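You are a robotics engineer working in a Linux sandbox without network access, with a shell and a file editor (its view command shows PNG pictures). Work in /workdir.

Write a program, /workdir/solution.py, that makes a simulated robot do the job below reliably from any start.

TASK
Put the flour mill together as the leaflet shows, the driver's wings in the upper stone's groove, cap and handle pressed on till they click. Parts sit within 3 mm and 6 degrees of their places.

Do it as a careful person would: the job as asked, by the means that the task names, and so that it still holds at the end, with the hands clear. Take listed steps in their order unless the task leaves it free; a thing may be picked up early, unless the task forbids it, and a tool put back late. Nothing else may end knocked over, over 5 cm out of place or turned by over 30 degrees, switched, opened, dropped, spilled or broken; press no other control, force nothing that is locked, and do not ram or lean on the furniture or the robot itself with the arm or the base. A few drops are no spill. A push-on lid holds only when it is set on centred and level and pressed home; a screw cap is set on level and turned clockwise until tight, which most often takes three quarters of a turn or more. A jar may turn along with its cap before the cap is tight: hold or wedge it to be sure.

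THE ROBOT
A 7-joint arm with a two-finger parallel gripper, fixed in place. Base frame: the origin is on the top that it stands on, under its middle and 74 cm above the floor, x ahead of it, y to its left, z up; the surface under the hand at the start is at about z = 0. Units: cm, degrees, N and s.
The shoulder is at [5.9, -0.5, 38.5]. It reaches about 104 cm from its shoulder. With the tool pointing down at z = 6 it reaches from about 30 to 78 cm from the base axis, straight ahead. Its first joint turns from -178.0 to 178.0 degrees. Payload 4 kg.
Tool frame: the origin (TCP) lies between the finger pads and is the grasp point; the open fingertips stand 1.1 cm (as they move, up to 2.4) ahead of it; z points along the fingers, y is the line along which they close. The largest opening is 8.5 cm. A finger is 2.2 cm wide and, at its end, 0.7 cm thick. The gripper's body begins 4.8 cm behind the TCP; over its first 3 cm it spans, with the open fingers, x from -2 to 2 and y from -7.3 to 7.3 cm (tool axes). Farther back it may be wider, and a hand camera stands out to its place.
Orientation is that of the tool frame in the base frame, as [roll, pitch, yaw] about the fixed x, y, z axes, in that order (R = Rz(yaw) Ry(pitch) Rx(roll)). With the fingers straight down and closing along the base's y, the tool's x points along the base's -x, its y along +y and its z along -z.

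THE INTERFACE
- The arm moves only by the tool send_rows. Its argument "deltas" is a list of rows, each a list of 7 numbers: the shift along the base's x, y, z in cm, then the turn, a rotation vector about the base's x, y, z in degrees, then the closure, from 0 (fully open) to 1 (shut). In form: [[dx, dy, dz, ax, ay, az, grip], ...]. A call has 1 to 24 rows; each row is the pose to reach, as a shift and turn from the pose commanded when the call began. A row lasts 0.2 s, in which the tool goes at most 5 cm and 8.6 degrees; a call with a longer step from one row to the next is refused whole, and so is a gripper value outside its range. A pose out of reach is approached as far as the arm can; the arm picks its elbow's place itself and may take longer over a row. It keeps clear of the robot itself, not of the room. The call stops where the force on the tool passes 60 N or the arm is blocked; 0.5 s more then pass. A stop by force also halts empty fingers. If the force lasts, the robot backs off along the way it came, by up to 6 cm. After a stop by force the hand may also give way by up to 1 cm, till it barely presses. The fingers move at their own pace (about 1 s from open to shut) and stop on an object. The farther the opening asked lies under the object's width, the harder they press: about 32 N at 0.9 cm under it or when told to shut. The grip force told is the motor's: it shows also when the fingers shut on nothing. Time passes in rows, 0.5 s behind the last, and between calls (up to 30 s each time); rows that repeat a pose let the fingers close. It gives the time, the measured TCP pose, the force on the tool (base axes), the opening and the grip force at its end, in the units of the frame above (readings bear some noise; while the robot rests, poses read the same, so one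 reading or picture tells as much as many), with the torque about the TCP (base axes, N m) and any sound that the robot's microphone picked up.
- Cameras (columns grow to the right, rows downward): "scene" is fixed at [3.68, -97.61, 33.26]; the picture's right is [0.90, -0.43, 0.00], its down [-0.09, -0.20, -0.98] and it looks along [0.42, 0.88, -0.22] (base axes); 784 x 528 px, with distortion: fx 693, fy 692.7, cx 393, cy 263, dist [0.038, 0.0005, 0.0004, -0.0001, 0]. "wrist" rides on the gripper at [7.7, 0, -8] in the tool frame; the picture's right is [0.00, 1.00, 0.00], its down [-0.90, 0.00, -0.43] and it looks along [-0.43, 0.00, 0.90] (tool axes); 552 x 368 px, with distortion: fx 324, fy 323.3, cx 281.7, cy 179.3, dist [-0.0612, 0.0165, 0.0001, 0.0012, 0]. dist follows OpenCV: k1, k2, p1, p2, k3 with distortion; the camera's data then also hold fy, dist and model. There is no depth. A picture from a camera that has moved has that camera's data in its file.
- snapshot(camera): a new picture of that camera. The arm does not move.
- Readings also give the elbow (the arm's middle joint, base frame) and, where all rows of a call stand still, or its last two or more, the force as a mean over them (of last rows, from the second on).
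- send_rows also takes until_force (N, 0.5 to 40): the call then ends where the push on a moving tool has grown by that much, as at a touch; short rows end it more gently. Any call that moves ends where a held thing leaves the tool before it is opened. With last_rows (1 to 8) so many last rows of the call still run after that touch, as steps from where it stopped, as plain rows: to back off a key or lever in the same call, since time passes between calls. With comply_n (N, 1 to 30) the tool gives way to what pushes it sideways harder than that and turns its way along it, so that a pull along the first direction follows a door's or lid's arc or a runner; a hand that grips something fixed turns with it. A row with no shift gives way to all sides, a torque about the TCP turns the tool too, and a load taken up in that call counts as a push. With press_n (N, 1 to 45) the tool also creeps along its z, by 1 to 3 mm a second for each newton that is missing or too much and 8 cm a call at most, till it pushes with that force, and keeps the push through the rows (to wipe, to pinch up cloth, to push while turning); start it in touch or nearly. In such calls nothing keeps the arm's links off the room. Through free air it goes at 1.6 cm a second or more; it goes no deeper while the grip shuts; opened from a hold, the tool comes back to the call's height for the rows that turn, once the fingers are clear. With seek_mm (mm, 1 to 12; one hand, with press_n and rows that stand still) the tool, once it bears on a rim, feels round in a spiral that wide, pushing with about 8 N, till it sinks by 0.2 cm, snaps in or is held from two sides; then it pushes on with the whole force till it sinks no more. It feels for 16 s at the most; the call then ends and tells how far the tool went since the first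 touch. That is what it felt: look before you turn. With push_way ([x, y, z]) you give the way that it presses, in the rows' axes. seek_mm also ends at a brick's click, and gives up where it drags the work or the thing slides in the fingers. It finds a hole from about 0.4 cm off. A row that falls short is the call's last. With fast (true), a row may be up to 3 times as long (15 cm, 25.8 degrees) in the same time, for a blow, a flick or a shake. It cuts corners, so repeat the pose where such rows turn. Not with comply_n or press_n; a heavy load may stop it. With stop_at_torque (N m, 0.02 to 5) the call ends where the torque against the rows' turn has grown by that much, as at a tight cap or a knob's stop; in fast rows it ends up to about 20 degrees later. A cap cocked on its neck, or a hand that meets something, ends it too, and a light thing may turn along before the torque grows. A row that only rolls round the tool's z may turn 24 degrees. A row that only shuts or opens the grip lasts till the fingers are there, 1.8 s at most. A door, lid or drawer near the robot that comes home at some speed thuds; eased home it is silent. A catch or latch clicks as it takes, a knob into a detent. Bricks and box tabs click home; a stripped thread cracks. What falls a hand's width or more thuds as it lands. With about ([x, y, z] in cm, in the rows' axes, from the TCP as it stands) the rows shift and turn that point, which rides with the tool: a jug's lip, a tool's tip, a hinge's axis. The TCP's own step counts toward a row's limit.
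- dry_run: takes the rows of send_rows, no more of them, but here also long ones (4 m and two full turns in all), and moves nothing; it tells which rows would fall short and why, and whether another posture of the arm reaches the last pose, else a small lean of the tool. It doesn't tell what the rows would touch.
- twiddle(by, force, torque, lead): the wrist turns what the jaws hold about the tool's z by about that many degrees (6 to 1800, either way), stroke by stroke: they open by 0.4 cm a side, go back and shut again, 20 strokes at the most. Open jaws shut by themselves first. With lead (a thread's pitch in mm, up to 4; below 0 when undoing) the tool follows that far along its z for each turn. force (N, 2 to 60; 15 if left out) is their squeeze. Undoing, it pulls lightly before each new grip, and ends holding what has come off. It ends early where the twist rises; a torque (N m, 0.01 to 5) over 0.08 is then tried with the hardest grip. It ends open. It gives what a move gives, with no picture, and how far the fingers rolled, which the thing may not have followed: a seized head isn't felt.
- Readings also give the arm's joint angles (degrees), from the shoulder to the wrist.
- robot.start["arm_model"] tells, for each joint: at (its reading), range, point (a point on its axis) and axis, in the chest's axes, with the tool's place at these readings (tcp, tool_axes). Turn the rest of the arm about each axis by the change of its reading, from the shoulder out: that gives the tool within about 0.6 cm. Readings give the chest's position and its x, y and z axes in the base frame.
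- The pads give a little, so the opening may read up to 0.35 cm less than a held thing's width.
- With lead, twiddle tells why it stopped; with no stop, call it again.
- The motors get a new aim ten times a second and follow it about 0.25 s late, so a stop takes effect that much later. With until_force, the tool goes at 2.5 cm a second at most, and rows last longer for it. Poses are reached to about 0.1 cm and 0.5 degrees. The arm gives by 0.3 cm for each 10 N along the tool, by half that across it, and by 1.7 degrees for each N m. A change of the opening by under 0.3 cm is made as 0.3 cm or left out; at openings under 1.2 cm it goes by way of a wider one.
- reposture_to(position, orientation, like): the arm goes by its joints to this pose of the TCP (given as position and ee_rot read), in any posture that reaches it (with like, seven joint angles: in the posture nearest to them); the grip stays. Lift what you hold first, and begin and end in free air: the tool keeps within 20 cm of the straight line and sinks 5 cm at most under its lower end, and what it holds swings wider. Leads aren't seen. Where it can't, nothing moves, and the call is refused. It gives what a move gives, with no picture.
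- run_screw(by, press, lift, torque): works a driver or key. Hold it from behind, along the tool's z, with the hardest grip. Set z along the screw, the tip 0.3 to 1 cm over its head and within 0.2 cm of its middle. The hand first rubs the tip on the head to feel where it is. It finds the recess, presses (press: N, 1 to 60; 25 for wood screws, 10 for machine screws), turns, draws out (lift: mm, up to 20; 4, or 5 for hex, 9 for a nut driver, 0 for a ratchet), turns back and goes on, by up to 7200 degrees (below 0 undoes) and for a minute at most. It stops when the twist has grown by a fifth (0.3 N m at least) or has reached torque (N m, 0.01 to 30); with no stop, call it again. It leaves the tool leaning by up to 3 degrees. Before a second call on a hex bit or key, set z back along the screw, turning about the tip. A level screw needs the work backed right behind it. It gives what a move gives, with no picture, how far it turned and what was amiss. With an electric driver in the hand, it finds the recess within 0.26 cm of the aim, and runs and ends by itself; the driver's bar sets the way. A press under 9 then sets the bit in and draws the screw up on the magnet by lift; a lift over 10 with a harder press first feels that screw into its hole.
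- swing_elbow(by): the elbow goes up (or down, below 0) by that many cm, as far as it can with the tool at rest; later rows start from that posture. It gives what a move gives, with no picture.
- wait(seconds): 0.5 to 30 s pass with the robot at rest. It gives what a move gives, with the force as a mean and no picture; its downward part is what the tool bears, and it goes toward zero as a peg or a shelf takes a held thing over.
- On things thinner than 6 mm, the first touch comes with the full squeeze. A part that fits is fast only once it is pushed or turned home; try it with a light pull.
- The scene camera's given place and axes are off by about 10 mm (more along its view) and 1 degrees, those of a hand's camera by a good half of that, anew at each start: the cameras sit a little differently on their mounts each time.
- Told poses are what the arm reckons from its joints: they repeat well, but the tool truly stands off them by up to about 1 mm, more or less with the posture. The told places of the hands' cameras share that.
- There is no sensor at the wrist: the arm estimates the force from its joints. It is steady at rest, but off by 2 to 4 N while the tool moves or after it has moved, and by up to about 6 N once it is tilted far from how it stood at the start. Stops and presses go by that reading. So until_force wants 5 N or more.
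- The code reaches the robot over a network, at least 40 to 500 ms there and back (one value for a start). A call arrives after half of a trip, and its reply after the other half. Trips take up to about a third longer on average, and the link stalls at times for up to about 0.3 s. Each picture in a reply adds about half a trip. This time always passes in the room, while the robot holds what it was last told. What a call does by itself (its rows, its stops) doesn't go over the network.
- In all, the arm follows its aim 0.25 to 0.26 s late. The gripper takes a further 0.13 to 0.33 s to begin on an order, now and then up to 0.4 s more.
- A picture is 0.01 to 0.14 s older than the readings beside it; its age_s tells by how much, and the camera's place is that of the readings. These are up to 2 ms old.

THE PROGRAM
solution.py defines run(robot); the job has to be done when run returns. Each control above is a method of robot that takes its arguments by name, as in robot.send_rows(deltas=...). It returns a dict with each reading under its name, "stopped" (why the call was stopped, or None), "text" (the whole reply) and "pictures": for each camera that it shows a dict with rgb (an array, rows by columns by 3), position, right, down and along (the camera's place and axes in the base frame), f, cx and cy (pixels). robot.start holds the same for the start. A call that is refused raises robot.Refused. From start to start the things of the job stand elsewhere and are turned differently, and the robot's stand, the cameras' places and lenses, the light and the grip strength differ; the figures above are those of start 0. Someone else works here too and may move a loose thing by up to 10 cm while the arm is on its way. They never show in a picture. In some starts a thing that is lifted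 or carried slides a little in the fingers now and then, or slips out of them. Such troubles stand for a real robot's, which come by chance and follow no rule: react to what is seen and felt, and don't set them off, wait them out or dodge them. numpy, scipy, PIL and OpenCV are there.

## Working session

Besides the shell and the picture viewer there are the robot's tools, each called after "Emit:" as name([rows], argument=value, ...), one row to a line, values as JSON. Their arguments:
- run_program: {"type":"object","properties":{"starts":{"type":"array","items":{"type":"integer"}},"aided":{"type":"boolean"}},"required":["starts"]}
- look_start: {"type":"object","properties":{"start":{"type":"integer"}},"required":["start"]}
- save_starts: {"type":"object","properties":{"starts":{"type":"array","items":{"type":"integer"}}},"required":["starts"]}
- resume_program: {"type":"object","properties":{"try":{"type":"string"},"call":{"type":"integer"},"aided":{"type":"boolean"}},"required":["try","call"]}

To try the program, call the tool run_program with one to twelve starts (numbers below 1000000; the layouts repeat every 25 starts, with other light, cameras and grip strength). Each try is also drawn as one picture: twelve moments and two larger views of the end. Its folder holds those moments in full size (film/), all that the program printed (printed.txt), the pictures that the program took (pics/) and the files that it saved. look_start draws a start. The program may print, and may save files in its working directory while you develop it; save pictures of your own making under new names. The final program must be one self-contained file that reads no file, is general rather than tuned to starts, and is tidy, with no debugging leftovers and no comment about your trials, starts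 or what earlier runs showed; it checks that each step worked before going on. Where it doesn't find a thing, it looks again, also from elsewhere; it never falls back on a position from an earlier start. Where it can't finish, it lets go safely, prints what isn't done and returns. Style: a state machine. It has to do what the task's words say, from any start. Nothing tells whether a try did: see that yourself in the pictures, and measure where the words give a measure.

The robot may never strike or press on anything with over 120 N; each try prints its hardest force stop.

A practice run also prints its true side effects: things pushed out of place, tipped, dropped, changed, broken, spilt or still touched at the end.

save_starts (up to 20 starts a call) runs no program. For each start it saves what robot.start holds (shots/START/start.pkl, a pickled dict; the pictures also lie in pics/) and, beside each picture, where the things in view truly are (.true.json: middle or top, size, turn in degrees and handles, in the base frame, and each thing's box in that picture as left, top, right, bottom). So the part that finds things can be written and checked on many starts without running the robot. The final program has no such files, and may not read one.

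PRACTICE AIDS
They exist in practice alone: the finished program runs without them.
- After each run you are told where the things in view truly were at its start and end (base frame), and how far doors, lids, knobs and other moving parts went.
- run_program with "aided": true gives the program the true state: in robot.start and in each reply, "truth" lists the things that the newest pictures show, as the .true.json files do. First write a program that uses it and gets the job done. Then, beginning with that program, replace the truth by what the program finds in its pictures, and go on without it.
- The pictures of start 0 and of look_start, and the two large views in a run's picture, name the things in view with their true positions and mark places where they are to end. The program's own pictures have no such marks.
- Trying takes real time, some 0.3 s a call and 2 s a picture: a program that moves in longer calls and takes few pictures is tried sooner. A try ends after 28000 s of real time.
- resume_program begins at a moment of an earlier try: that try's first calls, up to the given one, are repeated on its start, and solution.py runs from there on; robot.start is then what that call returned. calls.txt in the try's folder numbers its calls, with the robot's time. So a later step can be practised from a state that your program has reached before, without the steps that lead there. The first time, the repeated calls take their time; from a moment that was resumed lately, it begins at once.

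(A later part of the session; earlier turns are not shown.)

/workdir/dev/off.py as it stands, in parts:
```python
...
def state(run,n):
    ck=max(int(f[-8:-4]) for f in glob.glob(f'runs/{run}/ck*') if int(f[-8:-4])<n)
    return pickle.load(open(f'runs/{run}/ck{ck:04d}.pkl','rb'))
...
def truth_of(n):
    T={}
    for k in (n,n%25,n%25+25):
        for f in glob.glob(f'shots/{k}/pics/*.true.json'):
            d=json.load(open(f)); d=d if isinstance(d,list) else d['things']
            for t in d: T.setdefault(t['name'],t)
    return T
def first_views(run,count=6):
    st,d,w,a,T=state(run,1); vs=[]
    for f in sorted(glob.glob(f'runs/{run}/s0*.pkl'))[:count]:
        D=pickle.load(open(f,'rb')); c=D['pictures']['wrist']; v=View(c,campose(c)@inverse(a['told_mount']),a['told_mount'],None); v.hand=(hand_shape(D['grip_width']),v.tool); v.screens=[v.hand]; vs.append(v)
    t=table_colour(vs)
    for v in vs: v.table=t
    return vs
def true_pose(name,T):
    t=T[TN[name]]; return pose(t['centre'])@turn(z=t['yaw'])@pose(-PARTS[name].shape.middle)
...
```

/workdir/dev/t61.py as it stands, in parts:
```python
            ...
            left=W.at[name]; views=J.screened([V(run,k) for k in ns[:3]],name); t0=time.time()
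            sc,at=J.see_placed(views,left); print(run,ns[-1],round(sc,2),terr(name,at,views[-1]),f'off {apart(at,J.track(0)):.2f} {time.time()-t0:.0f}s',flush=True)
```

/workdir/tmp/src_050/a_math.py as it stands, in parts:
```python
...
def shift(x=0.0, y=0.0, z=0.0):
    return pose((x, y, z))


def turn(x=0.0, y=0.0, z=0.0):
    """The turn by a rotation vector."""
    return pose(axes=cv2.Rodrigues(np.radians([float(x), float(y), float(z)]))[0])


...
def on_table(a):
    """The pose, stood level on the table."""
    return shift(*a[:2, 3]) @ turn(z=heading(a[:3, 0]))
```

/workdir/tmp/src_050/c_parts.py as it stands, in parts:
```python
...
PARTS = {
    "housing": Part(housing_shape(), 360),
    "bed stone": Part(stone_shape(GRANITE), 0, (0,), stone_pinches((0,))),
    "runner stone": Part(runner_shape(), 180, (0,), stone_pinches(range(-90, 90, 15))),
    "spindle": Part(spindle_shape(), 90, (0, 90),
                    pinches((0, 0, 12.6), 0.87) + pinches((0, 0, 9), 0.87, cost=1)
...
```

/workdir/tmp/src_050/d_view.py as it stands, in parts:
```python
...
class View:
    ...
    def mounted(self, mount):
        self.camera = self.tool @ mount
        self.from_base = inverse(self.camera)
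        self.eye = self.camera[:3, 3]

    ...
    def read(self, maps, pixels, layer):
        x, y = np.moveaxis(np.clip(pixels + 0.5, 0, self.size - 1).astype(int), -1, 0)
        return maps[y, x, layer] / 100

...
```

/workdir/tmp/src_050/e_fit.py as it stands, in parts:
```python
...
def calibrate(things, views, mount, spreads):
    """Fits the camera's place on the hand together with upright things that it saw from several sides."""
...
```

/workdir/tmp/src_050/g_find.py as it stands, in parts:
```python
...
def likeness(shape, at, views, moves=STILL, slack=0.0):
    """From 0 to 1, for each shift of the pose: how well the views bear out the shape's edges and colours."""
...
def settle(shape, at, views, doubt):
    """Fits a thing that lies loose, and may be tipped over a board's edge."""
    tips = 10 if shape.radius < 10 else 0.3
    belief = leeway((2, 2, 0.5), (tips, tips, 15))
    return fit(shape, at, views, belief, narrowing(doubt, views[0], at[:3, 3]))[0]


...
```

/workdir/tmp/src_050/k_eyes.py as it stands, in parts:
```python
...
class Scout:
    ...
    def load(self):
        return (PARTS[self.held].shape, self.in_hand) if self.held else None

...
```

```bash
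cd /workdir && cat src/e_fit.py src/g_find.py | grep -v '#dbg$'; cat dev/off.py; grep -n "def housing_shape" -A22 src/c_parts.py
```

```text
def leeway(shifts, turns, axes=np.eye(3)):
    """The weight of a belief that a pose is right to within these spreads along and about the axes."""
    frame = np.kron(np.eye(2), axes[:3, :3])
    return frame @ np.diag(np.r_[shifts * np.ones(3), turns * np.ones(3)] ** -2.0) @ frame.T


def evidence(shape, at, view, spread):
    """The edge points of a shape in a view: places, normals, pulls and weights."""
    points, ways, _, _ = outline(shape, at, view)
    if len(points) < 4:
        return None
    pixels, normals = across(view, points, ways)
    speckle = max(5, round(0.35 * view.scale(points[0]))) if shape.stuff[0] in (GRANITE, SANDSTONE, COIL) else 2
    pull, trust = pulls(view, pixels, normals, spread, speckle)
    return points, normals, pull, trust / (1 + (pull / spread) ** 2) / (spread * (1 + len(points) / 25))


def fit(shape, at, views, belief, spreads=(4, 3, 3, 2, 2, 1.5, 1.5, 1, 1), about=None, expected=None):
    """Draws a pose onto the edges in the views. Gives it, and the weight that the views gave it."""
    about = shape.middle if about is None else about
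    expected = at if expected is None else expected
    for spread in spreads:
        centre = apply(at, about)
        seen, push = np.zeros((6, 6)), belief @ change(at @ pose(about), expected @ pose(about))
        for view in views:
            found = evidence(shape, at, view, spread)
            if found:
                points, normals, pull, weight = found
                rows = slopes(view, points, normals, centre)
                seen += rows.T @ (rows * weight[:, None])
                push += rows.T @ (weight * pull * 1.3)
        at = nudged(at, np.linalg.solve(belief + seen, push), centre)
    return at, seen


def calibrate(things, views, mount, spreads):
    """Fits the camera's place on the hand together with upright things that it saw from several sides."""
    poses, first = [at for _, at in things], mount
    on_hand, standing = leeway(1.5, 1.5), leeway((5, 5, 0.02), (0.1, 0.1, 10))
    for spread in spreads:
        weights = block_diag(on_hand, *[standing] * len(poses))
        push = weights @ np.concatenate([change(mount, first)]
                                        + [change(now, at) for now, (_, at) in zip(poses, things)])
        for view in views:
            view.mounted(mount)
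            for k, (shape, _) in enumerate(things):
                found = evidence(shape, poses[k], view, spread)
                if found:
                    points, normals, pull, weight = found
                    rows = np.zeros((len(points), len(push)))
                    rows[:, :6] = -slopes(view, points, normals, view.eye) @ np.kron(np.eye(2), view.tool[:3, :3])
                    rows[:, 6 * k + 6:6 * k + 12] = slopes(view, points, normals, poses[k][:3, 3])
                    weights += rows.T @ (rows * weight[:, None])
                    push += rows.T @ (weight * pull * 1.3)
        steps = np.linalg.solve(weights, push).reshape(-1, 6)
        mount = nudged(mount, steps[0])
        poses = [nudged(at, step) for at, step in zip(poses, steps[1:])]
    return mount, poses


# ----------------------------------------------------------------------------
# Finding things in pictures
# ----------------------------------------------------------------------------

PLAN = np.stack(np.meshgrid(np.arange(-40.0, 121), np.arange(-100.0, 101), indexing="ij"), -1)
SQUARES = PLAN.reshape(-1, 2)
STILL = np.zeros((1, 3))
FOUND, SURE = 0.36, 0.47


def score_of(guess):
    return guess[0]


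def leading(guesses, count):
    return sorted(guesses, key=score_of, reverse=True)[:count]


def lattice(reach, step, axes=(X, Y)):
    """Shifts within a disc."""
    ticks = np.arange(-(reach // step), reach // step + 1) * step
    return np.array([a * axes[0] + b * axes[1] for a in ticks for b in ticks if math.hypot(a, b) <= reach + 1e-6])


def likeness(shape, at, views, moves=STILL, slack=0.0):
    """From 0 to 1, for each shift of the pose: how well the views bear out the shape's edges and colours."""
    total, count = np.zeros(len(moves)), 0.3
    for view in views:
        scale = view.scale(apply(at, shape.middle))
        points, ways, faces, contour = outline(shape, at, view, max(3.0, scale * shape.radius / 11))
        if len(points) < 6:
            continue
        pixels, normals = across(view, points, ways)
        inward = view.pixels(points + 0.05 * unit(apply(at, shape.centres[faces]) - points)) - pixels
        inward = normals * np.sign((inward * normals).sum(1))[:, None]
        drift = view.pixels(points[:, None] + np.eye(3) * 0.5) - view.pixels(points[:, None] - np.eye(3) * 0.5)
        moved = pixels + np.tensordot(moves, drift, (1, 1))
        blur = max(1.0, 0.6 * slack * scale)
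        edge = np.maximum.reduce([view.read(view.edges, moved + inward * k, bearings(normals))
                                  for k in np.linspace(-blur, blur, 3 if blur < 2.5 else 5)])
        stuff = shape.stuff[faces]
        if shape.stuff[0] == STEEL:  # its upright faces mirror the table
            stuff = np.where(np.abs(shape.normals[faces] @ at[2, :3]) < 0.3, MIRROR, stuff)
        deep = 1.6 + blur + 0.15 * scale * (shape.stuff[0] == COIL)
        colour = (view.read(view.materials, moved + inward * deep, stuff)
                  - view.read(view.materials, moved - inward * deep, stuff) * contour)
        weights = np.bincount(stuff)[stuff] ** -0.5
        shown = view.open_to(apply(at, shape.specks)).mean()
        total += shown * np.where(stuff == MIRROR, edge * 0.8, (edge + colour) / 2) @ weights / weights.sum()
        count += shown
    return total / count


def stays(shape, at, views, reach, least):
    """Whether the views bear out a pose, and none beside it clearly better."""
    moves = np.r_[lattice(0.25, 0.2), lattice(reach, reach / 33)]
    scores = likeness(shape, at, views, moves)
    return scores[np.linalg.norm(moves, axis=1) < 0.3].max() >= max(least, scores.max() - 0.08)


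def plan_map(stuff, heights, views):
    """For each square of the plan, how like a material it looks at its height."""
    points = np.c_[SQUARES, np.zeros(len(SQUARES)) + heights]
    total, count = np.zeros(len(points)), np.full(len(points), 0.2)
    for view in views:
        seen = view.open_to(points)
        total[seen] += view.read(view.materials, view.pixels(points[seen]), stuff)
        count[seen] += 1
    return (total / count).reshape(PLAN.shape[:2])


def table_top(views):
    """For each square of the plan, how far inside the table's edge it lies, as far as the views show."""
    wooden = cv2.morphologyEx((plan_map(TIMBER, 0, views) > 0.6).astype(np.uint8), cv2.MORPH_OPEN, np.ones((5, 5)))
    _, labels, sizes, _ = cv2.connectedComponentsWithStats(wooden)
    top = np.zeros_like(wooden)
    if len(sizes) > 1:
        largest = labels == 1 + sizes[1:, cv2.CC_STAT_AREA].argmax()
        cv2.fillConvexPoly(top, cv2.convexHull(cv2.findNonZero(largest.astype(np.uint8))), 1)
    return cv2.distanceTransform(top, cv2.DIST_L2, 3)


def likely_spots(part, amount, free, allowed, count):
    """The places on the plan round which the amount of a part's material lies as it would round the part."""
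    shape = part.shape
    size = math.ceil(shape.radius + 3)
    distance = np.hypot(*np.mgrid[-size:size + 1, -size:size + 1])
    radii = np.linalg.norm(part.sprawl[:, :2], axis=1)
    body = np.exp(-(distance[..., None] - radii) ** 2).sum(-1) / np.maximum(distance, 1)
    around = distance <= size
    amount = cv2.morphologyEx(amount, cv2.MORPH_TOPHAT, (distance <= size - 1).astype(np.uint8)) * free
    patch = cv2.filter2D(amount, -1, body / body.sum() - around / around.sum()) * allowed
    spots = []
    while len(spots) < count and patch.max() > 0.01:
        spots.append(SQUARES[patch.argmax()])
        patch[np.linalg.norm(PLAN - spots[-1], axis=2) < max(3.0, 0.7 * shape.radius)] = 0
    return spots


def clearest(views, shape, at, count):
    """The views that show the most of a shape, and largest."""
    points = apply(at, shape.specks)
    worth = [view.open_to(points).mean() ** 2 / np.linalg.norm(view.eye - points.mean(0)) for view in views]
    return [views[k] for k in np.argsort(worth)[::-1][:count] if worth[k] > 0]


def search(part, spots, views, floor, reach, propped=False, hints=()):
    """The best match for a part that lies or is propped near a spot, or is as hinted: its merit and pose."""
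    shape = part.shape
    coarse = max(1.0, shape.radius / 7)

    def best_shift(at, near, moves):
        scores = likeness(shape, at, near, moves, 0.3 * coarse)
        return scores.max(), pose(moves[scores.argmax()]) @ at, near

    def best_fit(guesses):
        fitted = [(settle(shape, at, near, 0.45 * coarse), near) for _, at, near in leading(guesses, 8) if near]
        return max([(0.0, None)] + [(merit(shape, at, near, floor), at) for at, near in fitted], key=score_of)

    moves, lying = lattice(reach, 0.45 * coarse), []
    for spot in spots:
        site = shift(*spot, floor(np.array([spot]), 0.0)[0])
        near = clearest(views, shape, site @ part.rests[0], 4 if shape.radius < 15 else 7)
        for rest in part.rests:
            span = part.period if abs(rest[2, 2]) > 0.99 else 360
            yaws = np.linspace(0, span, max(1, round(span / min(30, 70 * coarse / shape.radius))), False)
            lying += [best_shift(site @ turn(z=yaw) @ rest, near, moves) for yaw in yaws]
    hinted = [best_fit([(0.0, at, clearest(views, shape, at, 4))]) for at in hints]
    best = max([best_fit(lying)] + hinted, key=score_of)
    if not propped or best[0] > SURE:
        return best
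    moves = np.vstack([lattice(0.6 + 0.3 * shape.radius, 0.45) + Z * up for up in np.arange(-1.0, 2.6, 0.6)])
    leaning = []
    for (_, at, near), tip in product(leading(lying, 6), lattice(3.2, 1.0) * min(20.0, 70 / shape.radius)):
        tipped = nudged(at, np.r_[0, 0, 0, tip], apply(at, shape.middle))
        low, was = (apply(each, shape.corners)[:, 2].min() for each in (tipped, at))
        leaning.append(best_shift(raised(tipped, was - low), near, moves))
    other = best_fit(leaning)
    return other if other[0] > best[0] + 0.03 else best


def stretches(views):
    """The ends of the straight stretches over the table on which the edges in two views agree."""
    found = [np.zeros((0, 2, 3))]
    for one, two in combinations(views, 2):
        planes = unit(np.cross(two.lines[:, 0], two.lines[:, 1]))
        depths = (planes @ (two.eye - one.eye))[:, None] / (np.einsum("nek,mk->nme", one.lines, planes) + 1e-9)
        ends = one.eye + depths[..., None] * one.lines[:, None]
        sides = np.einsum("nmek,mk->nme", np.cross(two.lines, (ends.mean(2) - two.eye)[:, :, None]), planes)
        length = np.linalg.norm(ends[:, :, 1] - ends[:, :, 0], axis=2)
        found.append(ends[(sides[..., 0] > 0) & (sides[..., 1] < 0) & (np.abs(length - 10) < 7)
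                          & (np.abs(ends[..., 2] - 10) < 10.3).all(2) & (depths > 0).all(2)])
    return np.vstack(found)


def rod_poses(shape, ends, views):
    """Poses of a rod along those stretches that the views bear out best."""
    points = np.linspace(ends[:, 0], ends[:, 1], 8, axis=1).reshape(-1, 3)
    ways, support, count = unit(ends[:, 1] - ends[:, 0]), 0.0, 0.5
    for view in views:
        pixels, normals = across(view, points, ways.repeat(8, 0))
        edge = np.maximum.reduce([view.read(view.edges, pixels + normals * k, bearings(normals)) for k in (-2, 0, 2)])
        seen = view.open_to(points)
        support, count = support + (edge * seen).reshape(-1, 8).mean(1), count + seen.reshape(-1, 8).mean(1)
    worth, guesses = support / count, []
    while len(guesses) < 160 and worth.max(initial=0) > 0.3:
        middle, way = ends[worth.argmax()].mean(0), ways[worth.argmax()]
        worth[(np.linalg.norm(np.cross(ends - middle, way), axis=2) < 0.7).all(1)] = 0
        for sign, roll in product((1, -1), (0, 45)):
            at = pose(middle) @ swing(Z, sign * way) @ turn(z=roll) @ pose(-shape.middle)
            moves = np.vstack([lattice(0.7, 0.3, at[:3, :2].T) + way * along for along in np.arange(-6, 6.1, 0.8)])
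            scores = likeness(shape, at, clearest(views, shape, at, 4), moves, 0.25)
            guesses.append((scores.max(), pose(moves[scores.argmax()]) @ at))
    return [at for _, at in leading(guesses, 12)]


def merit(shape, at, views, floor):
    """The likeness, less something for a pose that is unusual, mostly hidden, afloat or sunk into the floor."""
    points = apply(at, shape.cloud)
    sunk, floating = (floor(points, -0.4) - points[:, 2]).max(), (points[:, 2] - floor(points, 0.4)).min()
    amiss = min(max(sunk - 0.25, floating - 0.25, 0), 1) if shape.radius < 10 else 0
    if shape.stuff[0] == MIRROR:
        beyond = max(likeness(shape, at @ shift(z=end * SPINDLE_LENGTH), views)[0] for end in (1, -1))
        amiss += 5 * max(beyond - 0.12, 0)
    amiss += 5 * max(0.45 - max(view.open_to(points[::4]).mean() for view in views), 0)
    return likeness(shape, at, views)[0] - 0.15 * amiss - 0.02 * (at[2, 2] < 0.7) - 0.02 * (at[2, 2] < -0.5)


def narrowing(doubt, view, point):
    """The spreads, in pixels, by which to draw in a pose that is in doubt by some cm."""
    widest = max(2.0, doubt * view.scale(point))
    return np.geomspace(widest, 1.0, 5 + int(widest))


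def settle(shape, at, views, doubt):
    """Fits a thing that lies loose, and may be tipped over a board's edge."""
    tips = 10 if shape.radius < 10 else 0.3
    belief = leeway((2, 2, 0.5), (tips, tips, 15))
    return fit(shape, at, views, belief, narrowing(doubt, views[0], at[:3, 3]))[0]


def polish(shape, at, views, floor):
    """Tries the fit again from poses near by, and stands the thing level if that fits as well."""
    tip = min(15.0, 35 / shape.radius)
    at = best_turn(shape, at, views, 12, shape.middle)
    steps = np.diag([0, 0, 0.4, tip, tip, 0])[2:5]
    steps = np.vstack([np.zeros(6), steps, -steps])
    tries = [settle(shape, nudged(at, step, apply(at, shape.middle)), views, 0.15) for step in steps]
    score, at = max(((merit(shape, at, views, floor), at) for at in tries), key=score_of)
    if angle(at[:3, 2], Z) < tip:
        level = nudged(at, np.r_[0, 0, 0, rotvec(swing(at[:3, 2], Z))], apply(at, shape.middle))
        level = fit(shape, level, views, leeway((1, 1, 0.15), (0.02, 0.02, 10)), (2, 1.5, 1, 1))[0]
        under = floor(apply(level, shape.cloud), 0.0)
        borne = under.mean() > 0.6 * under.max() or not under.any()
        if merit(shape, level, views, floor) > score - 0.04 * borne:
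            at = level
    return score, at


def groove_darkness(at, views):
    """How much darker the runner stone looks in its groove than beside it."""
    radii, sides = np.r_[np.linspace(2.1, 4.8, 15), np.linspace(-4.8, -2.1, 15)], np.linspace(-0.75, 0.75, 16)
    points = apply(at, [[(x, y, STONE) for y in sides] for x in radii])
    signs, total = np.where(np.abs(sides) > 0.46, 1 / 6, -1 / 10), 0.0
    for view in views:
        seen = view.open_to(points.reshape(-1, 3)).reshape(points.shape[:2]).all(1)
        total += (np.log(sample(view.tones, view.pixels(points))[..., 0] + 8) @ signs)[seen].sum()
    return total / (len(radii) * len(views))


def best_turn(shape, at, views, span, about=STILL[0]):
    """The pose, turned about its own axis by up to span degrees to where it matches best."""
    def match(yaw):
        turned = nudged(at, np.r_[0, 0, 0, at[:3, 2] * yaw], apply(at, about))
        score = groove_darkness(turned, views) if shape.stuff[0] == SANDSTONE else likeness(shape, turned, views)[0]
        return score - 0.015 * abs(yaw) / span, turned

    return max(map(match, np.linspace(-span, span, 13)), key=score_of)[1]


def find_held(part, at, grip, views):
    """The pose of a part that was at a pose between the pads, and may have slid down, swung, drooped or twisted."""
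    mirror = part.shape.stuff[0] == MIRROR
    shape, tool, pinched = part.shape.made_of(MIRROR) if mirror else part.shape, views[-1].tool, apply(at, grip.centre)
    hub = grip.centre - grip.tool[:3, 1] * (grip.centre @ grip.tool[:3, 1])
    down, closing = -way_up(tool), tool[:3, 1]
    aside = np.cross(down, closing)
    lever, notch = np.cross(apply(at, shape.cloud.mean(0)) - pinched, -Z), min(6.0, 20 / shape.radius)
    axes = np.array([axis * math.copysign(notch, lever @ axis) for axis in (closing, aside, down)])
    overhung = abs(lever @ aside) > 2
    drops, droops, twists = np.arange(0, 2.6, 0.3), (0,), (0,)
    swings = range(6) if abs(lever @ closing) > 0.8 and shape.radius > 3 else (0, 1, -1, 2, -2) if overhung else (0,)
    if shape.stuff[0] in (GRANITE, SANDSTONE):
        drops, droops, twists = drops[:4], range(4), (0, 1, -1)

    def oddity(guess):
        step = change(at @ pose(grip.centre), guess @ pose(grip.centre))
        return (0.25 * abs(step[:3] @ aside) + 0.08 * min(abs(step[:3] @ down) / 0.4, 1)
                + 0.002 * math.hypot(step[3:] @ closing, step[3:] @ aside))

    moves, guesses = lattice(0.3, 0.1, (aside, down / 2)), []
    for drop, *notches in product(drops, swings, droops, twists):
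        guess = nudged(at, np.r_[down * drop, notches @ axes], pinched)
        scores = likeness(shape, guess, views, moves, 0.08) - 0.25 * np.abs(moves @ aside)
        guesses.append((scores.max() - oddity(guess), pose(moves[scores.argmax()]) @ guess))
    tries, belief = [], leeway((0.06, 0.04, 0.06), 0.25 if mirror else 3 if overhung else 1, tool)
    spreads = narrowing(0.15, views[-1], pinched)
    for guess in [at, guesses[0][1]] + [guess for _, guess in leading(guesses[1:], 7 if overhung else 3)]:
        guess = fit(shape, guess, views, belief, spreads, grip.centre if overhung else hub)[0]
        if part.period:
            guess = fit(shape, best_turn(shape, guess, views, 6, hub), views, belief, (2, 1.5, 1, 1), hub)[0]
        tries.append((likeness(shape, guess, views)[0] - oddity(guess), guess))
    return max(tries, key=score_of)[1]
import sys; sys.path.insert(0,'dev')
exec(open('dev/lib.py').read())
class R: pass
def state(run,n):
    ck=max(int(f[-8:-4]) for f in glob.glob(f'runs/{run}/ck*') if int(f[-8:-4])<n)
    return pickle.load(open(f'runs/{run}/ck{ck:04d}.pkl','rb'))
def V(run,n):
    st,d,w,a,T=state(run,n)
    D=pickle.load(open(f'runs/{run}/s{n:04d}.pkl','rb')); c=D['pictures']['wrist']; v=View(c,campose(c)@inverse(a['told_mount']),d['mount'],d['table']); v.hand=(hand_shape(D['grip_width']),v.tool); v.screens=[v.hand]; v.truth={t['name']:t for t in D.get('truth') or []}; return v
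def terr(name,at,v):
    t=v.truth.get(TN[name]); c=apply(at,PARTS[name].shape.middle)
    return 'no truth' if not t else f"{(c-t['centre']).round(2)} y{wrap(heading(at[:,0])-t['yaw'],PARTS[name].period or 1):.1f} tilt {angle(at[:3,2],Z):.1f}/{t['tilt']}"
def fixw(w):
    if 'fittings' in w['at']: f=w['at'].pop('fittings'); w['at'].update(socket=f,peg=f)
    return w
def world_of(run,n):
    st,d,w,a,T=state(run,n); W=World(); W.__dict__.update(fixw(w)); return W,d,T
def survey_of(run):
    fs=sorted(glob.glob(f'runs/{run}/ck*')); st,d,w,a,T=pickle.load(open(fs[1],'rb')); n1=int(fs[1][-8:-4]); vs=[]
    for f in sorted(glob.glob(f'runs/{run}/s0*.pkl')):
        if int(f[-8:-4])>n1: break
        D=pickle.load(open(f,'rb')); c=D['pictures']['wrist']; v=View(c,campose(c)@inverse(a['told_mount']),d['mount'],d['table']); v.hand=(hand_shape(D['grip_width']),v.tool); v.screens=[v.hand]; vs.append(v)
    W=World(); W.__dict__.update(fixw(w)); S=Scout.__new__(Scout); S.world=W; S.held=None; S.passed_over=(); S.mount=d['mount']; S.table=d['table']
    class F: truth=T; log=sys.stdout; n=0
    REC[0]=F; return S,vs,T
def truth_of(n):
    T={}
    for k in (n,n%25,n%25+25):
        for f in glob.glob(f'shots/{k}/pics/*.true.json'):
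            d=json.load(open(f)); d=d if isinstance(d,list) else d['things']
            for t in d: T.setdefault(t['name'],t)
    return T
def first_views(run,count=6):
    st,d,w,a,T=state(run,1); vs=[]
    for f in sorted(glob.glob(f'runs/{run}/s0*.pkl'))[:count]:
        D=pickle.load(open(f,'rb')); c=D['pictures']['wrist']; v=View(c,campose(c)@inverse(a['told_mount']),a['told_mount'],None); v.hand=(hand_shape(D['grip_width']),v.tool); v.screens=[v.hand]; vs.append(v)
    t=table_colour(vs)
    for v in vs: v.table=t
    return vs
def true_pose(name,T):
    t=T[TN[name]]; return pose(t['centre'])@turn(z=t['yaw'])@pose(-PARTS[name].shape.middle)
def snaps(run,n,count):
    return [k for k in sorted(int(f[-8:-4]) for f in glob.glob(f'runs/{run}/s0*.pkl')+glob.glob(f'runs/{run}/s1*.pkl')) if k>n][:count]
def scout(run,n):
    W,d,T=world_of(run,n); S=Scout.__new__(Scout); S.world=W; S.held=None; S.passed_over=d['passed_over']; S.mount=d['mount']; S.table=d['table']
    class F: truth=dict(T); log=open('/dev/null','w'); n=0
    REC[0]=F; return S
def job_of(f):
    st,d,w,a,T=pickle.load(open(f,'rb')); J=Job.__new__(Job); J.world=World(); J.world.__dict__.update(fixw(w)); J.arm=Arm.__new__(Arm); J.arm.__dict__.update(a)
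    for k,v in d.items(): setattr(J,k,globals()[v[1]](*v[2]) if isinstance(v,tuple) and len(v)==3 and v[0]=='NT' else v)
    J.step=next(s for s in STEPS if s.name==J.step.name); return st,J
22:def housing_shape():
23-    return (box(both(17), (FRONT, 7), (SILL, DECK), OAK) + box(both(17), (FRONT, 7), (0, SILL), SHADE) + bush_shape()
24-            + box(both(2.8), (-5.2, -4.2), (DECK, DECK + PRINT), SHADE)
25-            + box(both(5.65), (FRONT - PRINT, FRONT), (SILL, 4.25), SHADE))
26-
27-
28-def stone_shape(stuff):
29-    return lathe([(1.8, 0), (5, 0), (5, STONE), (1.8, STONE)], stuff, 48)
30-
31-
32-def runner_shape():
33-    stone = stone_shape(SANDSTONE)
34-    for ring in stone.corners.reshape(4, 48, 3):
35-        wall = math.asin(0.45 / ring[0, 0])
36-        half = np.r_[-0.98 * wall, 0.98 * wall, np.linspace(wall, math.pi - wall, 22)]
37-        ring[:, :2] = ring[0, 0] * np.c_[np.r_[np.cos(half), -np.cos(half)], np.r_[np.sin(half), -np.sin(half)]]
38-        ring[[0, 1, 24, 25], 2] = min(ring[0, 2], STONE - GROOVE)
39-    stone.stuff.reshape(4, 48)[2, [47, 0, 1, 23, 24, 25]] = SHADE
40-    stone.marks &= (stone.stuff[stone.sides] != SHADE).any(1)
41-    return stone.moved(np.eye(4))
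42-
43-
44-def spindle_shape():
```

```bash
cd /workdir && cat > dev/t70.py <<'E'
# four-way housing calibration on recorded surveys
exec(open('dev/off.py').read()); VERBOSE=False
part=PARTS['housing']
def quarter(at,k): return at@shift(y=-1.25)@turn(z=90*k)@shift(y=1.25)
for d in [d for g in sys.argv[1:] for d in sorted(glob.glob('runs/'+g))]:
    run=d[5:]
    try:
        vs=first_views(run,13); T=pickle.load(open(sorted(glob.glob(d+'/ck*'))[1],'rb'))[4] or truth_of(int(run.split('start')[1]))
        true=true_pose('housing',T)
    except Exception as e: print(run,'skip',repr(e)[:50]); continue
    old,near=vs[:6],vs[6:]; m0=state(run,1)[3]['told_mount']; out=[]; t0=time.time()
    for k in range(4):
        for v in vs: v.mounted(m0)
        at=on_table(settle(part.shape,quarter(true,k),near,1.0)); s0=likeness(part.shape,at,near)[0]
        m,(at,)=calibrate([(part.shape,at)],near,m0,np.geomspace(10,1,20))
        for v in vs: v.mounted(m)
        out.append(f"{s0:.2f}>{likeness(part.shape,at,near)[0]:.2f}/{likeness(part.shape,at,old)[0]:.2f}")
    print(run,' '.join(out),f'{time.time()-t0:.0f}s',flush=True)
E
(timeout 560 python dev/t70.py '050_start124' '050_start11*' > tmp/a.txt 2>&1 &); timeout 560 python dev/t70.py '050_start12[012]' '048*'; sleep 3; cat tmp/a.txt
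```

```text
050_start120 0.29>0.63/0.56 0.27>0.36/0.30 0.22>0.43/0.39 0.27>0.35/0.30 12s
050_start121 0.37>0.59/0.58 0.25>0.31/0.24 0.26>0.38/0.40 0.23>0.31/0.20 12s
050_start122 0.46>0.68/0.62 0.33>0.39/0.31 0.33>0.47/0.42 0.30>0.39/0.29 12s
048_start75 0.43>0.64/0.60 0.28>0.35/0.32 0.32>0.44/0.43 0.28>0.35/0.32 12s
048_start76 0.50>0.62/0.57 0.32>0.33/0.19 0.36>0.43/0.41 0.32>0.33/0.24 13s
048_start77 0.35>0.66/0.59 0.23>0.37/0.30 0.28>0.46/0.44 0.26>0.37/0.31 12s
048_start80 0.53>0.64/0.59 0.27>0.32/0.29 0.33>0.41/0.43 0.27>0.33/0.33 11s
048_start85 0.24>0.64/0.61 0.23>0.35/0.35 0.20>0.44/0.43 0.22>0.35/0.35 13s
048_start88 0.37>0.64/0.63 0.30>0.33/0.25 0.27>0.44/0.47 0.28>0.33/0.28 13s
048_start89 0.40>0.68/0.63 0.30>0.40/0.35 0.31>0.47/0.46 0.30>0.37/0.33 12s
048_start90 0.50>0.64/0.62 0.36>0.38/0.35 0.36>0.45/0.44 0.35>0.37/0.34 13s
048_start91 0.46>0.65/0.56 0.30>0.37/0.29 0.33>0.45/0.43 0.30>0.36/0.30 11s
048_start92 0.34>0.64/0.66 0.26>0.32/0.26 0.30>0.44/0.45 0.26>0.35/0.35 12s
048_start95 0.32>0.54/0.50 0.21>0.27/0.25 0.25>0.33/0.33 0.19>0.26/0.25 12s
048_start99 0.34>0.55/0.48 0.27>0.27/0.24 0.27>0.35/0.31 0.26>0.27/0.21 12s
050_start124 0.32>0.66/0.55 0.25>0.31/0.26 0.27>0.47/0.39 0.26>0.32/0.31 12s
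050_start112 0.45>0.65/0.60 0.31>0.32/0.25 0.33>0.46/0.45 0.29>0.33/0.24 13s
050_start113 0.47>0.65/0.64 0.28>0.34/0.36 0.28>0.43/0.47 0.29>0.35/0.32 12s
050_start114 0.48>0.64/0.61 0.32>0.32/0.30 0.32>0.44/0.44 0.32>0.31/0.26 12s
050_start115 0.49>0.63/0.58 0.34>0.37/0.33 0.36>0.44/0.41 0.33>0.37/0.33 13s
050_start116 0.31>0.60/0.57 0.22>0.28/0.18 0.23>0.39/0.39 0.24>0.32/0.25 12s
050_start117 0.25>0.59/0.53 0.24>0.32/0.27 0.21>0.39/0.37 0.23>0.32/0.29 11s
050_start118 0.34>0.63/0.63 0.28>0.34/0.34 0.28>0.43/0.45 0.28>0.34/0.30 12s
050_start119 0.23>0.64/0.59 0.18>0.36/0.30 0.20>0.43/0.42 0.18>0.33/0.23 12s
```

```bash
cd /workdir && grep -n "== locate spindle" runs/050_start118/log.txt | head; sed -n '/== locate spindle/,/== locate driver/p' runs/050_start118/log.txt | grep -v "^  \[[0-9]*\] \(wait\|swing\)" | grep -v "^  \[time" | grep -v '^  \[[0-9]*\]  ' | grep -v "^go" | cut -c1-190 | awk '/descend/{n++; if(n%6!=1) next} {print}' | head -130
```

```text
629:== locate spindle
762:== locate spindle
== locate spindle
  [401] snap
  [405] snap
  [410] snap
measure housing 0.52 at [53.4  10.32  3.49] yaw 127.5 tilt 0.0 ERR [ 0.    0.12 -0.01] y0.5 t0
  [413] snap
  [416] snap
  [419] snap
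measure spindle 0.22 at [22.88 25.16 12.31] yaw -130.1 tilt 0.6 ERR [-0.12  0.06  3.51] y-3.1 t1 ***
  [422] snap
  [426] snap
  [431] snap
seek spindle 0.39 at [22.93 25.12  8.72] yaw 141.3 tilt 0.1 ERR [-0.07  0.02 -0.08] y-1.7 t0
  [435] snap
  [439] snap
  [443] snap
measure spindle 0.44 at [22.91 25.15  8.77] yaw 144.0 tilt 0.2 ERR [-0.09  0.05 -0.03] y1.0 t0
== plan spindle
plan 0.0 [-0.07  0.   13.02] 0.06 [56.06 30.37 13.99  0.51  9.91 -2.04] 2.87 0.06 [ 11.72  47.35  17.01  -9.01  -4.35 115.78] 2.87 False
== pick spindle
  [448] snap
before pick [0.37] [-0.06 -0.02  0.01  0.02 -0.03 -0.03]
gripped 0.87 0.87 [ 0.03 -0.11 -0.03]
== carry spindle
== align spindle
  [459] snap
held 0.31 [ 0.04  0.01  0.04 -0.02  0.1  -4.02] at [52.38  9.44 21.73] yaw -56.7 tilt 0.3 ERR [-0.12  0.04  0.13] y-3.7 t0
  [462] snap
held 0.37 [-0.02  0.    0.03 -0.05  0.15 -4.93] at [52.35  9.44 19.72] yaw -57.2 tilt 0.5 ERR [-0.15  0.04  0.12] y-9.2 t0
  [465] snap
held 0.37 [-0.03  0.01  0.01  0.01  0.03 -0.88] at [52.44  9.56 19.67] yaw -53.6 tilt 0.1 ERR [-0.16  0.06  0.07] y-9.6 t0
guide [0.42] [-0.04 -0.04 -0.    0.    0.   -0.01] at [53.36 10.28  3.49] yaw 127.5 tilt 0.0 ERR [-0.04  0.08 -0.01] y0.5 t0
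== insert spindle
  descend False 0.15 [0. 0. 0. 0. 0. 0.] [ 1.9 -1.6  1.8] 0
== release spindle
== check spindle
  [475] snap
  [479] snap
  [483] snap
mill [0.47] at [53.37 10.31  3.49] yaw 127.4 tilt 0.0 ERR [-0.03  0.11 -0.01] y0.4 t0
spindle [   0.07    0.12    4.03    0.31    0.79 -175.22] at [52.31  9.55 11.82] yaw -47.8 tilt 0.6 ERR [-0.19  0.05  0.02] y-5.8 t1
check 0.37 [0.17 0.03] at [52.3   9.55 11.82] yaw -50.3 tilt 0.5 ERR [-0.2   0.05  0.02] y-8.3 t1
== locate spindle
  [486] snap
  [490] snap
  [497] snap
measure driver 0.65 at [52.13 31.32  2.24] yaw 138.0 tilt 0.0 ERR [-0.07  0.02  0.04] y-0.0 t0
== plan driver
plan 2.0 [-0.6   0.    3.74] 0.25 [ 33.58  55.9    4.77  19.37   4.97 -75.61] 4.36 1.96 [ 12.28  47.09  13.53 -18.1   -8.5  115.16] 4.36 False
== pick driver
  [501] snap
before pick [0.58] [ 0.02  0.09  0.01 -0.01 -0.03 -0.12]
gripped 2.33 2.36 [-0.05 -0.12 -0.01]
== carry driver
== align driver
  [513] snap
held 0.53 [ 0.02  0.04  0.01  0.37  0.33 -0.13] at [52.37  9.47 24.13] yaw -48.0 tilt 0.6 ERR [-0.03 -0.03  0.03] y0.0 t1
  [516] snap
held 0.61 [-0.    0.01  0.   -0.01  0.26  0.02] at [52.29  9.53 22.09] yaw -48.0 tilt 0.4 ERR [-0.01  0.03  0.09] y0.0 t-1
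guide [0.28] [-0.01 -0.06  0.01  0.2  -0.05  0.05] at [52.31  9.52 11.82] yaw -47.7 tilt 0.5 ERR [-0.19  0.02  0.02] y-5.7 t0
== insert driver
  [520] snap
held 0.51 [-0.    0.    0.   -0.07  0.1  -0.03] at [52.38  9.5  19.25] yaw -47.5 tilt 0.3 ERR [-0.02  0.    0.05] y0.5 t-1
== release driver
== check driver
  [531] snap
  [535] snap
  [538] snap
mill [0.47] at [53.39 10.33  3.49] yaw 127.5 tilt 0.0 ERR [-0.01  0.13 -0.01] y0.5 t0
spindle [   0.06    0.12    4.03    0.65    0.61 -175.89] at [52.34  9.54 11.82] yaw -48.4 tilt 0.6 ERR [-0.06  0.14  0.02] y2.6 t1
check 0.4 [0.06 0.28] at [52.37  9.54 10.74] yaw -52.0 tilt 0.6 ERR [-0.03  0.14  0.04] y1.0 t-0
== locate driver
```

```bash
cd /workdir && sed -n '/== check runner/,629p' runs/050_start118/log.txt | grep -v "^  \[[0-9]*\] \(wait\|swing\)" | grep -v "^  \[time" | grep -v '^  \[[0-9]*\]  ' | grep -v "^go" | cut -c1-190 | awk '/descend/{n++; if(n%5!=1) next} {print}' | head -120
```

```text
== check runner stone
  [171] snap
  [175] snap
  [179] snap
mill [0.47] at [53.37 10.31  3.54] yaw 127.5 tilt 0.0 ERR [-0.03  0.11  0.04] y0.5 t0
runner [ 0.07 -0.1 ] 0.08 at [52.41  9.66  9.57] yaw -52.4 tilt 0.1 ERR [-0.09  0.06  0.07] y0.6 t0
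check 0.56 [0.13 0.03] at [52.41  9.66  9.57] yaw -52.4 tilt 0.1 ERR [-0.09  0.06  0.07] y0.6 t0
== locate runner stone
  [183] snap
  [187] snap
  [191] snap
measure spindle 0.43 at [22.91 25.2   8.73] yaw -132.4 tilt 0.0 ERR [-0.09  0.1  -0.07] y2.6 t0
== plan spindle
plan 0.0 [-0.07  0.   13.02] 0.06 [56.11 30.42 13.95  1.5   9.88 -8.51] 2.87 0.06 [11.66 47.41 17.06 -4.34  8.98 25.83] 2.87 False
== pick spindle
  [196] snap
before pick [0.39] [-0.05 -0.07  0.02  0.07 -0.1  -0.06]
gripped 0.93 0.87 [ 0.07 -0.08 -0.05]
== carry spindle
== align spindle
  [206] snap
held 0.27 [-0.03  0.02  0.02  0.2   0.17 -3.99] at [52.24  9.59 21.75] yaw -146.6 tilt 0.4 ERR [ 0.04 -0.01  3.85] y4.4 t-2 ***
  [209] snap
held 0.33 [-0.01  0.01  0.    0.23  0.25 -4.  ] at [52.26  9.69 21.39] yaw -148.1 tilt 0.7 ERR [0.06 0.09 3.79] y1.9 t-1 ***
  [212] snap
held 0.31 [ 0.02  0.   -0.01  0.12  0.12  0.99] at [52.28  9.64 21.34] yaw -142.5 tilt 0.1 ERR [0.08 0.14 3.74] y5.5 t-2 ***
guide [0.28] [-0.02  0.05 -0.   -0.   -0.   -0.09] at [53.35 10.36  3.54] yaw 127.4 tilt 0.0 ERR [-0.05  0.16  0.04] y0.4 t0
== insert spindle
  descend False 9.48 [0. 0. 0. 0. 0. 0.] [ 0.1  0.9 -0.3] 0
  [216] snap
held 0.24 [-0.    0.01  0.    0.1   0.11 -0.01] at [52.3   9.58 21.34] yaw -142.5 tilt 0.4 ERR [0.1  0.08 3.74] y5.5 t-2 ***
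  descend False 9.51 [ 0.23 -0.14 -0.   -0.   -0.   -2.5 ] [-0.3  1.2  0.6] 0
  [237] snap
held 0.27 [ 0.07 -0.07  0.04 -0.19 -0.26 -0.01] at [52.37  9.64 18.57] yaw -142.8 tilt 0.7 ERR [0.07 0.34 3.87] y4.2 t-1 ***
  descend False 6.72 [-0.24 -0.04 -0.    0.    0.    2.  ] [ 0.2 -0.2  1.3] 0
  [263] snap
held 0.24 [ 0.02 -0.    0.    0.05 -0.05 -4.99] at [52.73  9.63 18.56] yaw -151.3 tilt 0.2 ERR [0.23 0.43 3.86] y-0.3 t-3 ***
  descend False 6.71 [-0.33  0.14 -0.    0.    0.    0.  ] [2.6 0.6 1.4] 0
  descend False 6.72 [-0.26  0.37  0.   -0.   -0.   -5.  ] [ 1.9 -1.9 -0.3] 0
  [289] snap
held 0.23 [ 0.02  0.02 -0.03  0.02  0.02  5.02] at [52.78  9.9  18.5 ] yaw -132.8 tilt 0.1 ERR [0.18 0.5  3.8 ] y4.2 t-4 ***
!! setback insert it does not go in
== recover spindle
== carry spindle
== align spindle
  [298] snap
held 0.27 [ 0.02 -0.   -0.   -0.02 -0.11  0.01] at [52.3   9.59 21.72] yaw -142.5 tilt 0.2 ERR [0.2  0.39 3.82] y4.5 t-3 ***
  [301] snap
held 0.38 [ 0.03  0.03 -0.16  0.06 -0.   -1.97] at [52.37  9.65 19.6 ] yaw -144.4 tilt 0.3 ERR [0.27 0.45 3.6 ] y2.6 t-3 ***
guide [0.35] [ 0.01  0.02 -0.    0.   -0.   -0.03] at [53.36 10.38  3.54] yaw 127.4 tilt 0.0 ERR [-0.04  0.18  0.04] y0.4 t0
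== insert spindle
  [305] snap
held 0.29 [-0.    0.   -0.    0.05  0.06  2.01] at [52.37  9.53 18.37] yaw -140.6 tilt 0.2 ERR [0.27 0.53 3.57] y4.4 t-4 ***
  descend False 6.49 [-0.09  0.08  0.    0.    0.    0.5 ] [-0.1 -0.9  1.9] 0
  descend False 6.5 [-0.08  0.28  0.    0.    0.    0.  ] [ 2.4  0.3 -0.6] 0
  [331] snap
held 0.28 [ 0.    0.02 -0.01  0.09  0.04  0.02] at [52.66  9.75 18.34] yaw -146.7 tilt 0.2 ERR [0.36 0.55 3.64] y4.3 t-4 ***
  descend False 6.48 [ 0.12  0.38  0.   -0.   -0.   -5.  ] [ 0.5 -1.2  0. ] 0
  descend False 3.54 [0.37 0.31 0.   0.   0.   5.  ] [1.3 0.2 0.2] 0
  [358] snap
held 0.29 [ 0.01 -0.03  0.06  0.1   0.01  4.98] at [52.64  9.82 15.43] yaw -134.7 tilt 0.1 ERR [0.14 0.32 3.63] y8.3 t-1 ***
  descend False 3.59 [ 0.23 -0.14 -0.   -0.   -0.   -2.5 ] [ 2.3 -1.1 -0.4] 0
!! setback insert it does not go in
== recover spindle
== put_back spindle
== carry spindle
!! setback carry stopped on the way: stopped in row 2: the force on the tool passed its limit at 72 N (the readings are from after the stop); the commanded pose is now the measured one
== recover spindle
== carry spindle
== align spindle
  [388] snap
held 0.28 [-0.01 -0.02  0.01 -0.05 -0.01 -2.99] at [22.91 25.3  12.34] yaw -135.2 tilt 0.1 ERR [0.01 0.2  3.54] y-5.2 t0 ***
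  [391] snap
held 0.31 [-0.02 -0.01  0.    0.04  0.    0.04] at [22.92 25.23 12.34] yaw -134.1 tilt 0.2 ERR [0.02 0.13 3.54] y-5.1 t0 ***
== insert spindle
  [395] snap
held 0.26 [-0.01  0.01 -0.01  0.04 -0.01  0.02] at [22.86 25.23 12.34] yaw -131.9 tilt 0.1 ERR [-0.04  0.13  3.54] y-4.9 t0 ***
== release spindle
== locate spindle
```

```bash
cd /workdir && sed -n '/^== pick spindle/,/^== insert spindle/p' runs/050_start118/log.txt | head -40 | cut -c1-230; cat dev/pics.py; python - <<'E'
import pickle,cv2,numpy as np
ims=[]
for n in (196,206,209,459,462,358):
    D=pickle.load(open(f'runs/050_start118/s{n:04d}.pkl','rb')); im=np.ascontiguousarray(D['pictures']['wrist']['rgb'][:,:,::-1]).astype(np.uint8); cv2.putText(im,str(n),(4,18),0,0.6,(0,255,255),2); ims.append(im)
cv2.imwrite('tmp/m.png',np.vstack([np.hstack(ims[:3]),np.hstack(ims[3:])]))
E
sed -n 40,60p src/c_parts.py; grep -n '"spindle"' -A6 src/c_parts.py
```

```text
== pick spindle
  [time] 01:45:42 cpu 185 sim 496 send_rows 262 wait 32 snapshot 27 swing_elbow 7
go [56.1  30.42 18.95  1.5   9.88 -8.51] over 18.95 1
  [192]  18x[-0.54,3.37,-1.81,-6.56,-12.84,61.96,0.0] p=[23.99,21.76,20.74] F=[1.9,-0.6,0.5] w=8.53 q=[32,18,-10,133,-13,31,-45]  
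  [193]  18x[-1.03,3.43,-1.81,-5.25,0.22,63.53,0.0] p=[22.93,25.14,18.92] F=[0.4,-2.1,-1.3] w=8.53 q=[41,28,-18,121,10,43,-18]  
  [194]  3x[0.0,0.0,0.0,0.0,0.0,0.0,0.66] p=[22.93,25.14,18.9] F=[0.4,-2.0,-1.2] w=2.88 q=[41,28,-18,121,10,43,-18]  ['mean force: [0.41,-2.02,-1.19]']
  [195] wait seconds=0.5 p=[22.93,25.14,18.9] F=[0.4,-2.0,-1.2] w=2.88 q=[41,28,-18,121,10,43,-18]  ['mean force: [0.42,-2.02,-1.16]']
  [196] snap
before pick [0.39] [-0.05 -0.07  0.02  0.07 -0.1  -0.06]
  [197]  2x[-0.02,-0.09,-1.97,0.09,-0.18,-0.04,0.66] until_force=12 p=[22.84,25.06,16.93] F=[0.7,-0.6,0.9] w=2.88 q=[42,31,-18,122,11,39,-19]  
  [198]  10x[-0.0,0.0,-3.0,0.0,0.0,0.0,0.66] until_force=9 p=[22.91,25.09,13.92] F=[-0.1,-0.6,0.7] w=2.88 q=[43,35,-16,123,13,34,-21]  
  [199]  3x[0.0,0.0,0.0,0.0,0.0,0.0,1.0] p=[22.9,25.06,13.93] F=[0.9,-1.1,0.6] w=0.93 q=[43,35,-16,123,13,33,-21]  ['mean force: [0.69,-0.89,0.66]']
gripped 0.93 0.87 [ 0.07 -0.08 -0.05]
  [200]  10x[0.0,-0.0,6.0,0.0,0.0,0.0,1.0] p=[22.88,25.04,19.95] F=[-0.1,-1.0,0.0] w=0.68 q=[40,27,-19,121,9,44,-18]  
== carry spindle
  [time] 01:45:58 cpu 186 sim 518 send_rows 277 wait 33 snapshot 27 swing_elbow 7
go [11.62 47.34 26.93 -4.34  8.98 25.88] over 21.46 5
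  [201]  1x[0.0,0.0,1.5,-0.0,0.0,-0.0,1.0] p=[22.89,25.05,21.41] F=[1.3,-1.6,0.6] w=0.68 q=[39,25,-20,119,8,47,-17]  
  [202]  15x[22.36,-8.11,0.0,0.16,-0.21,-7.36,1.0] p=[45.3,16.95,21.46] F=[0.7,0.5,-0.6] w=0.68 q=[17,36,-13,96,11,58,6]  
  [203]  2x[0.0,0.0,3.0,-0.0,-0.0,-0.0,1.0] p=[45.25,16.94,24.53] F=[1.0,0.5,-1.1] w=0.68 q=[16,33,-13,94,10,63,7]  
  [204]  6x[7.12,-7.52,2.46,-0.19,0.32,-2.68,1.0] p=[52.37,9.36,26.95] F=[0.4,1.6,0.5] w=0.71 q=[7,37,-11,83,10,71,17]  
== align spindle
  [time] 01:46:09 cpu 186 sim 525 send_rows 288 wait 33 snapshot 27 swing_elbow 7
  [205] wait seconds=0.5 p=[52.34,9.41,26.91] F=[0.5,1.3,0.3] w=0.71 q=[7,37,-11,83,10,71,16]  ['mean force: [0.45,1.41,0.36]']
  [206] snap
held 0.27 [-0.03  0.02  0.02  0.2   0.17 -3.99] at [52.24  9.59 21.75] yaw -146.6 tilt 0.4 ERR [ 0.04 -0.01  3.85] y4.4 t-2 ***
  [207]  5x[0.07,-0.02,-2.01,-0.24,-0.23,4.05,1.0] until_force=15 p=[52.47,9.53,26.53] F=[-0.2,1.3,3.1] w=0.71 q=[7,37,-12,83,11,70,18] stopped in row 4: the force on the tool changed by as much as was asked; the commanded pose no
  [208] wait seconds=0.5 p=[52.4,9.5,26.53] F=[-0.2,1.2,1.4] w=0.71 q=[7,37,-12,83,11,70,18]  ['mean force: [-0.03,1.26,2.39]']
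  [209] snap
held 0.33 [-0.01  0.01  0.    0.23  0.25 -4.  ] at [52.26  9.69 21.39] yaw -148.1 tilt 0.7 ERR [0.06 0.09 3.79] y1.9 t-1 ***
  [210]  4x[0.07,-0.06,-1.61,-0.49,-0.41,6.36,1.0] until_force=15 p=[52.48,9.49,26.51] F=[0.2,1.2,0.2] w=0.71 q=[8,36,-12,84,13,69,20] stopped in row 4: the force on the tool changed by as much as was asked; the commanded pose now
  [211] wait seconds=0.5 p=[52.37,9.48,26.51] F=[0.4,1.6,0.4] w=0.71 q=[8,36,-12,84,13,69,21]  ['mean force: [0.38,1.42,0.27]']
  [212] snap
held 0.31 [ 0.02  0.   -0.01  0.12  0.12  0.99] at [52.28  9.64 21.34] yaw -142.5 tilt 0.1 ERR [0.08 0.14 3.74] y5.5 t-2 ***
guide [0.28] [-0.02  0.05 -0.   -0.   -0.   -0.09] at [53.35 10.36  3.54] yaw 127.4 tilt 0.0 ERR [-0.05  0.16  0.04] y0.4 t0
  [213]  8x[0.06,-0.04,-2.2,-0.1,-0.08,-0.12,1.0] until_force=7.0 p=[52.39,9.52,26.51] F=[-0.1,1.2,0.1] w=0.71 q=[8,36,-12,84,13,69,21] stopped in row 3: the force on the tool changed by as much as was asked; the commanded pose no
== insert spindle
== pick spindle
  [time] 01:57:47 cpu 231 sim 931 send_rows 839 wait 78 snapshot 46 swing_elbow 7
go [56.04 30.37 18.99  0.5   9.91 -2.01] over 18.99 1
import sys,pickle,cv2,numpy as np
from mont import grid
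run=sys.argv[1]; ns=[int(x) for x in sys.argv[2].split(',')]; n=int(sys.argv[3]) if len(sys.argv)>3 else 3; f=float(sys.argv[4]) if len(sys.argv)>4 else 1
ims=[]
for k in ns:
    im=np.ascontiguousarray(pickle.load(open(f'/workdir/runs/{run}/s{k:04d}.pkl','rb'))['pictures']['wrist']['rgb'][:,:,2::-1]).astype(np.uint8)
    im=cv2.resize(im,None,fx=f,fy=f,interpolation=cv2.INTER_CUBIC); cv2.putText(im,str(k),(3,16),0,0.6,(0,255,255),2); ims.append(im)
cv2.imwrite('/workdir/tmp/m.png',grid(ims,n))
    stone.marks &= (stone.stuff[stone.sides] != SHADE).any(1)
    return stone.moved(np.eye(4))


def spindle_shape():
    return (lathe([(0, 0), (0.3, 0), (0.47, 0.3), (0.47, 5.6), (0, 5.6)], MIRROR, 16)
            + box(both(0.87), both(0.87), (5.6, SHOULDER), MIRROR)
            + lathe([(0, SHOULDER), (0.35, SHOULDER), (0.35, 15.37), (0.22, SPINDLE_LENGTH), (0, SPINDLE_LENGTH)],
                    STEEL, 16))


def driver_shape():
    return (disc(1.18, 0, 2.4, IRON) + box(both(7.2), both(0.79), (0.2, 0.8), IRON)
            + box(both(0.93), both(0.93), (2.4, 2.4 + PRINT), MIRROR))


def hopper_shape():
    return lathe([(4.9, 0), (5.1, 0), (5.1, 0.6), (5.85, 0.6), (5.85, 0.8), (2.5, 0.81), (5, 3.3), (5, 4.6),
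                  (4.7, 4.6), (4.7, 3.32), (1.98, 0.78), (1.98, 0.6), (4.9, 0.6)], COPPER, 40)


151:    "spindle": Part(spindle_shape(), 90, (0, 90),
152-                    pinches((0, 0, 12.6), 0.87) + pinches((0, 0, 9), 0.87, cost=1)
153-                    + corner_pinches((0, 0, 11), 0.87, 0.45, (90, -90))),
154-    "driver": Part(driver_shape(), 180, (0, 90, 180),
155-                   pinches((0, 0, 2.1), 2.36, ASKEW)
156-                   + [Pinch(shift(0, y, 1.2) @ UPRIGHT, 2.4, 2.0) for y in (-0.5, 0.5)]
157-                   + [Pinch(shift(z=0.5) @ ENDWISE, 7.2, 2.0), Pinch(shift(z=1.7) @ ENDWISE, 2.36, 2.0)]),
```

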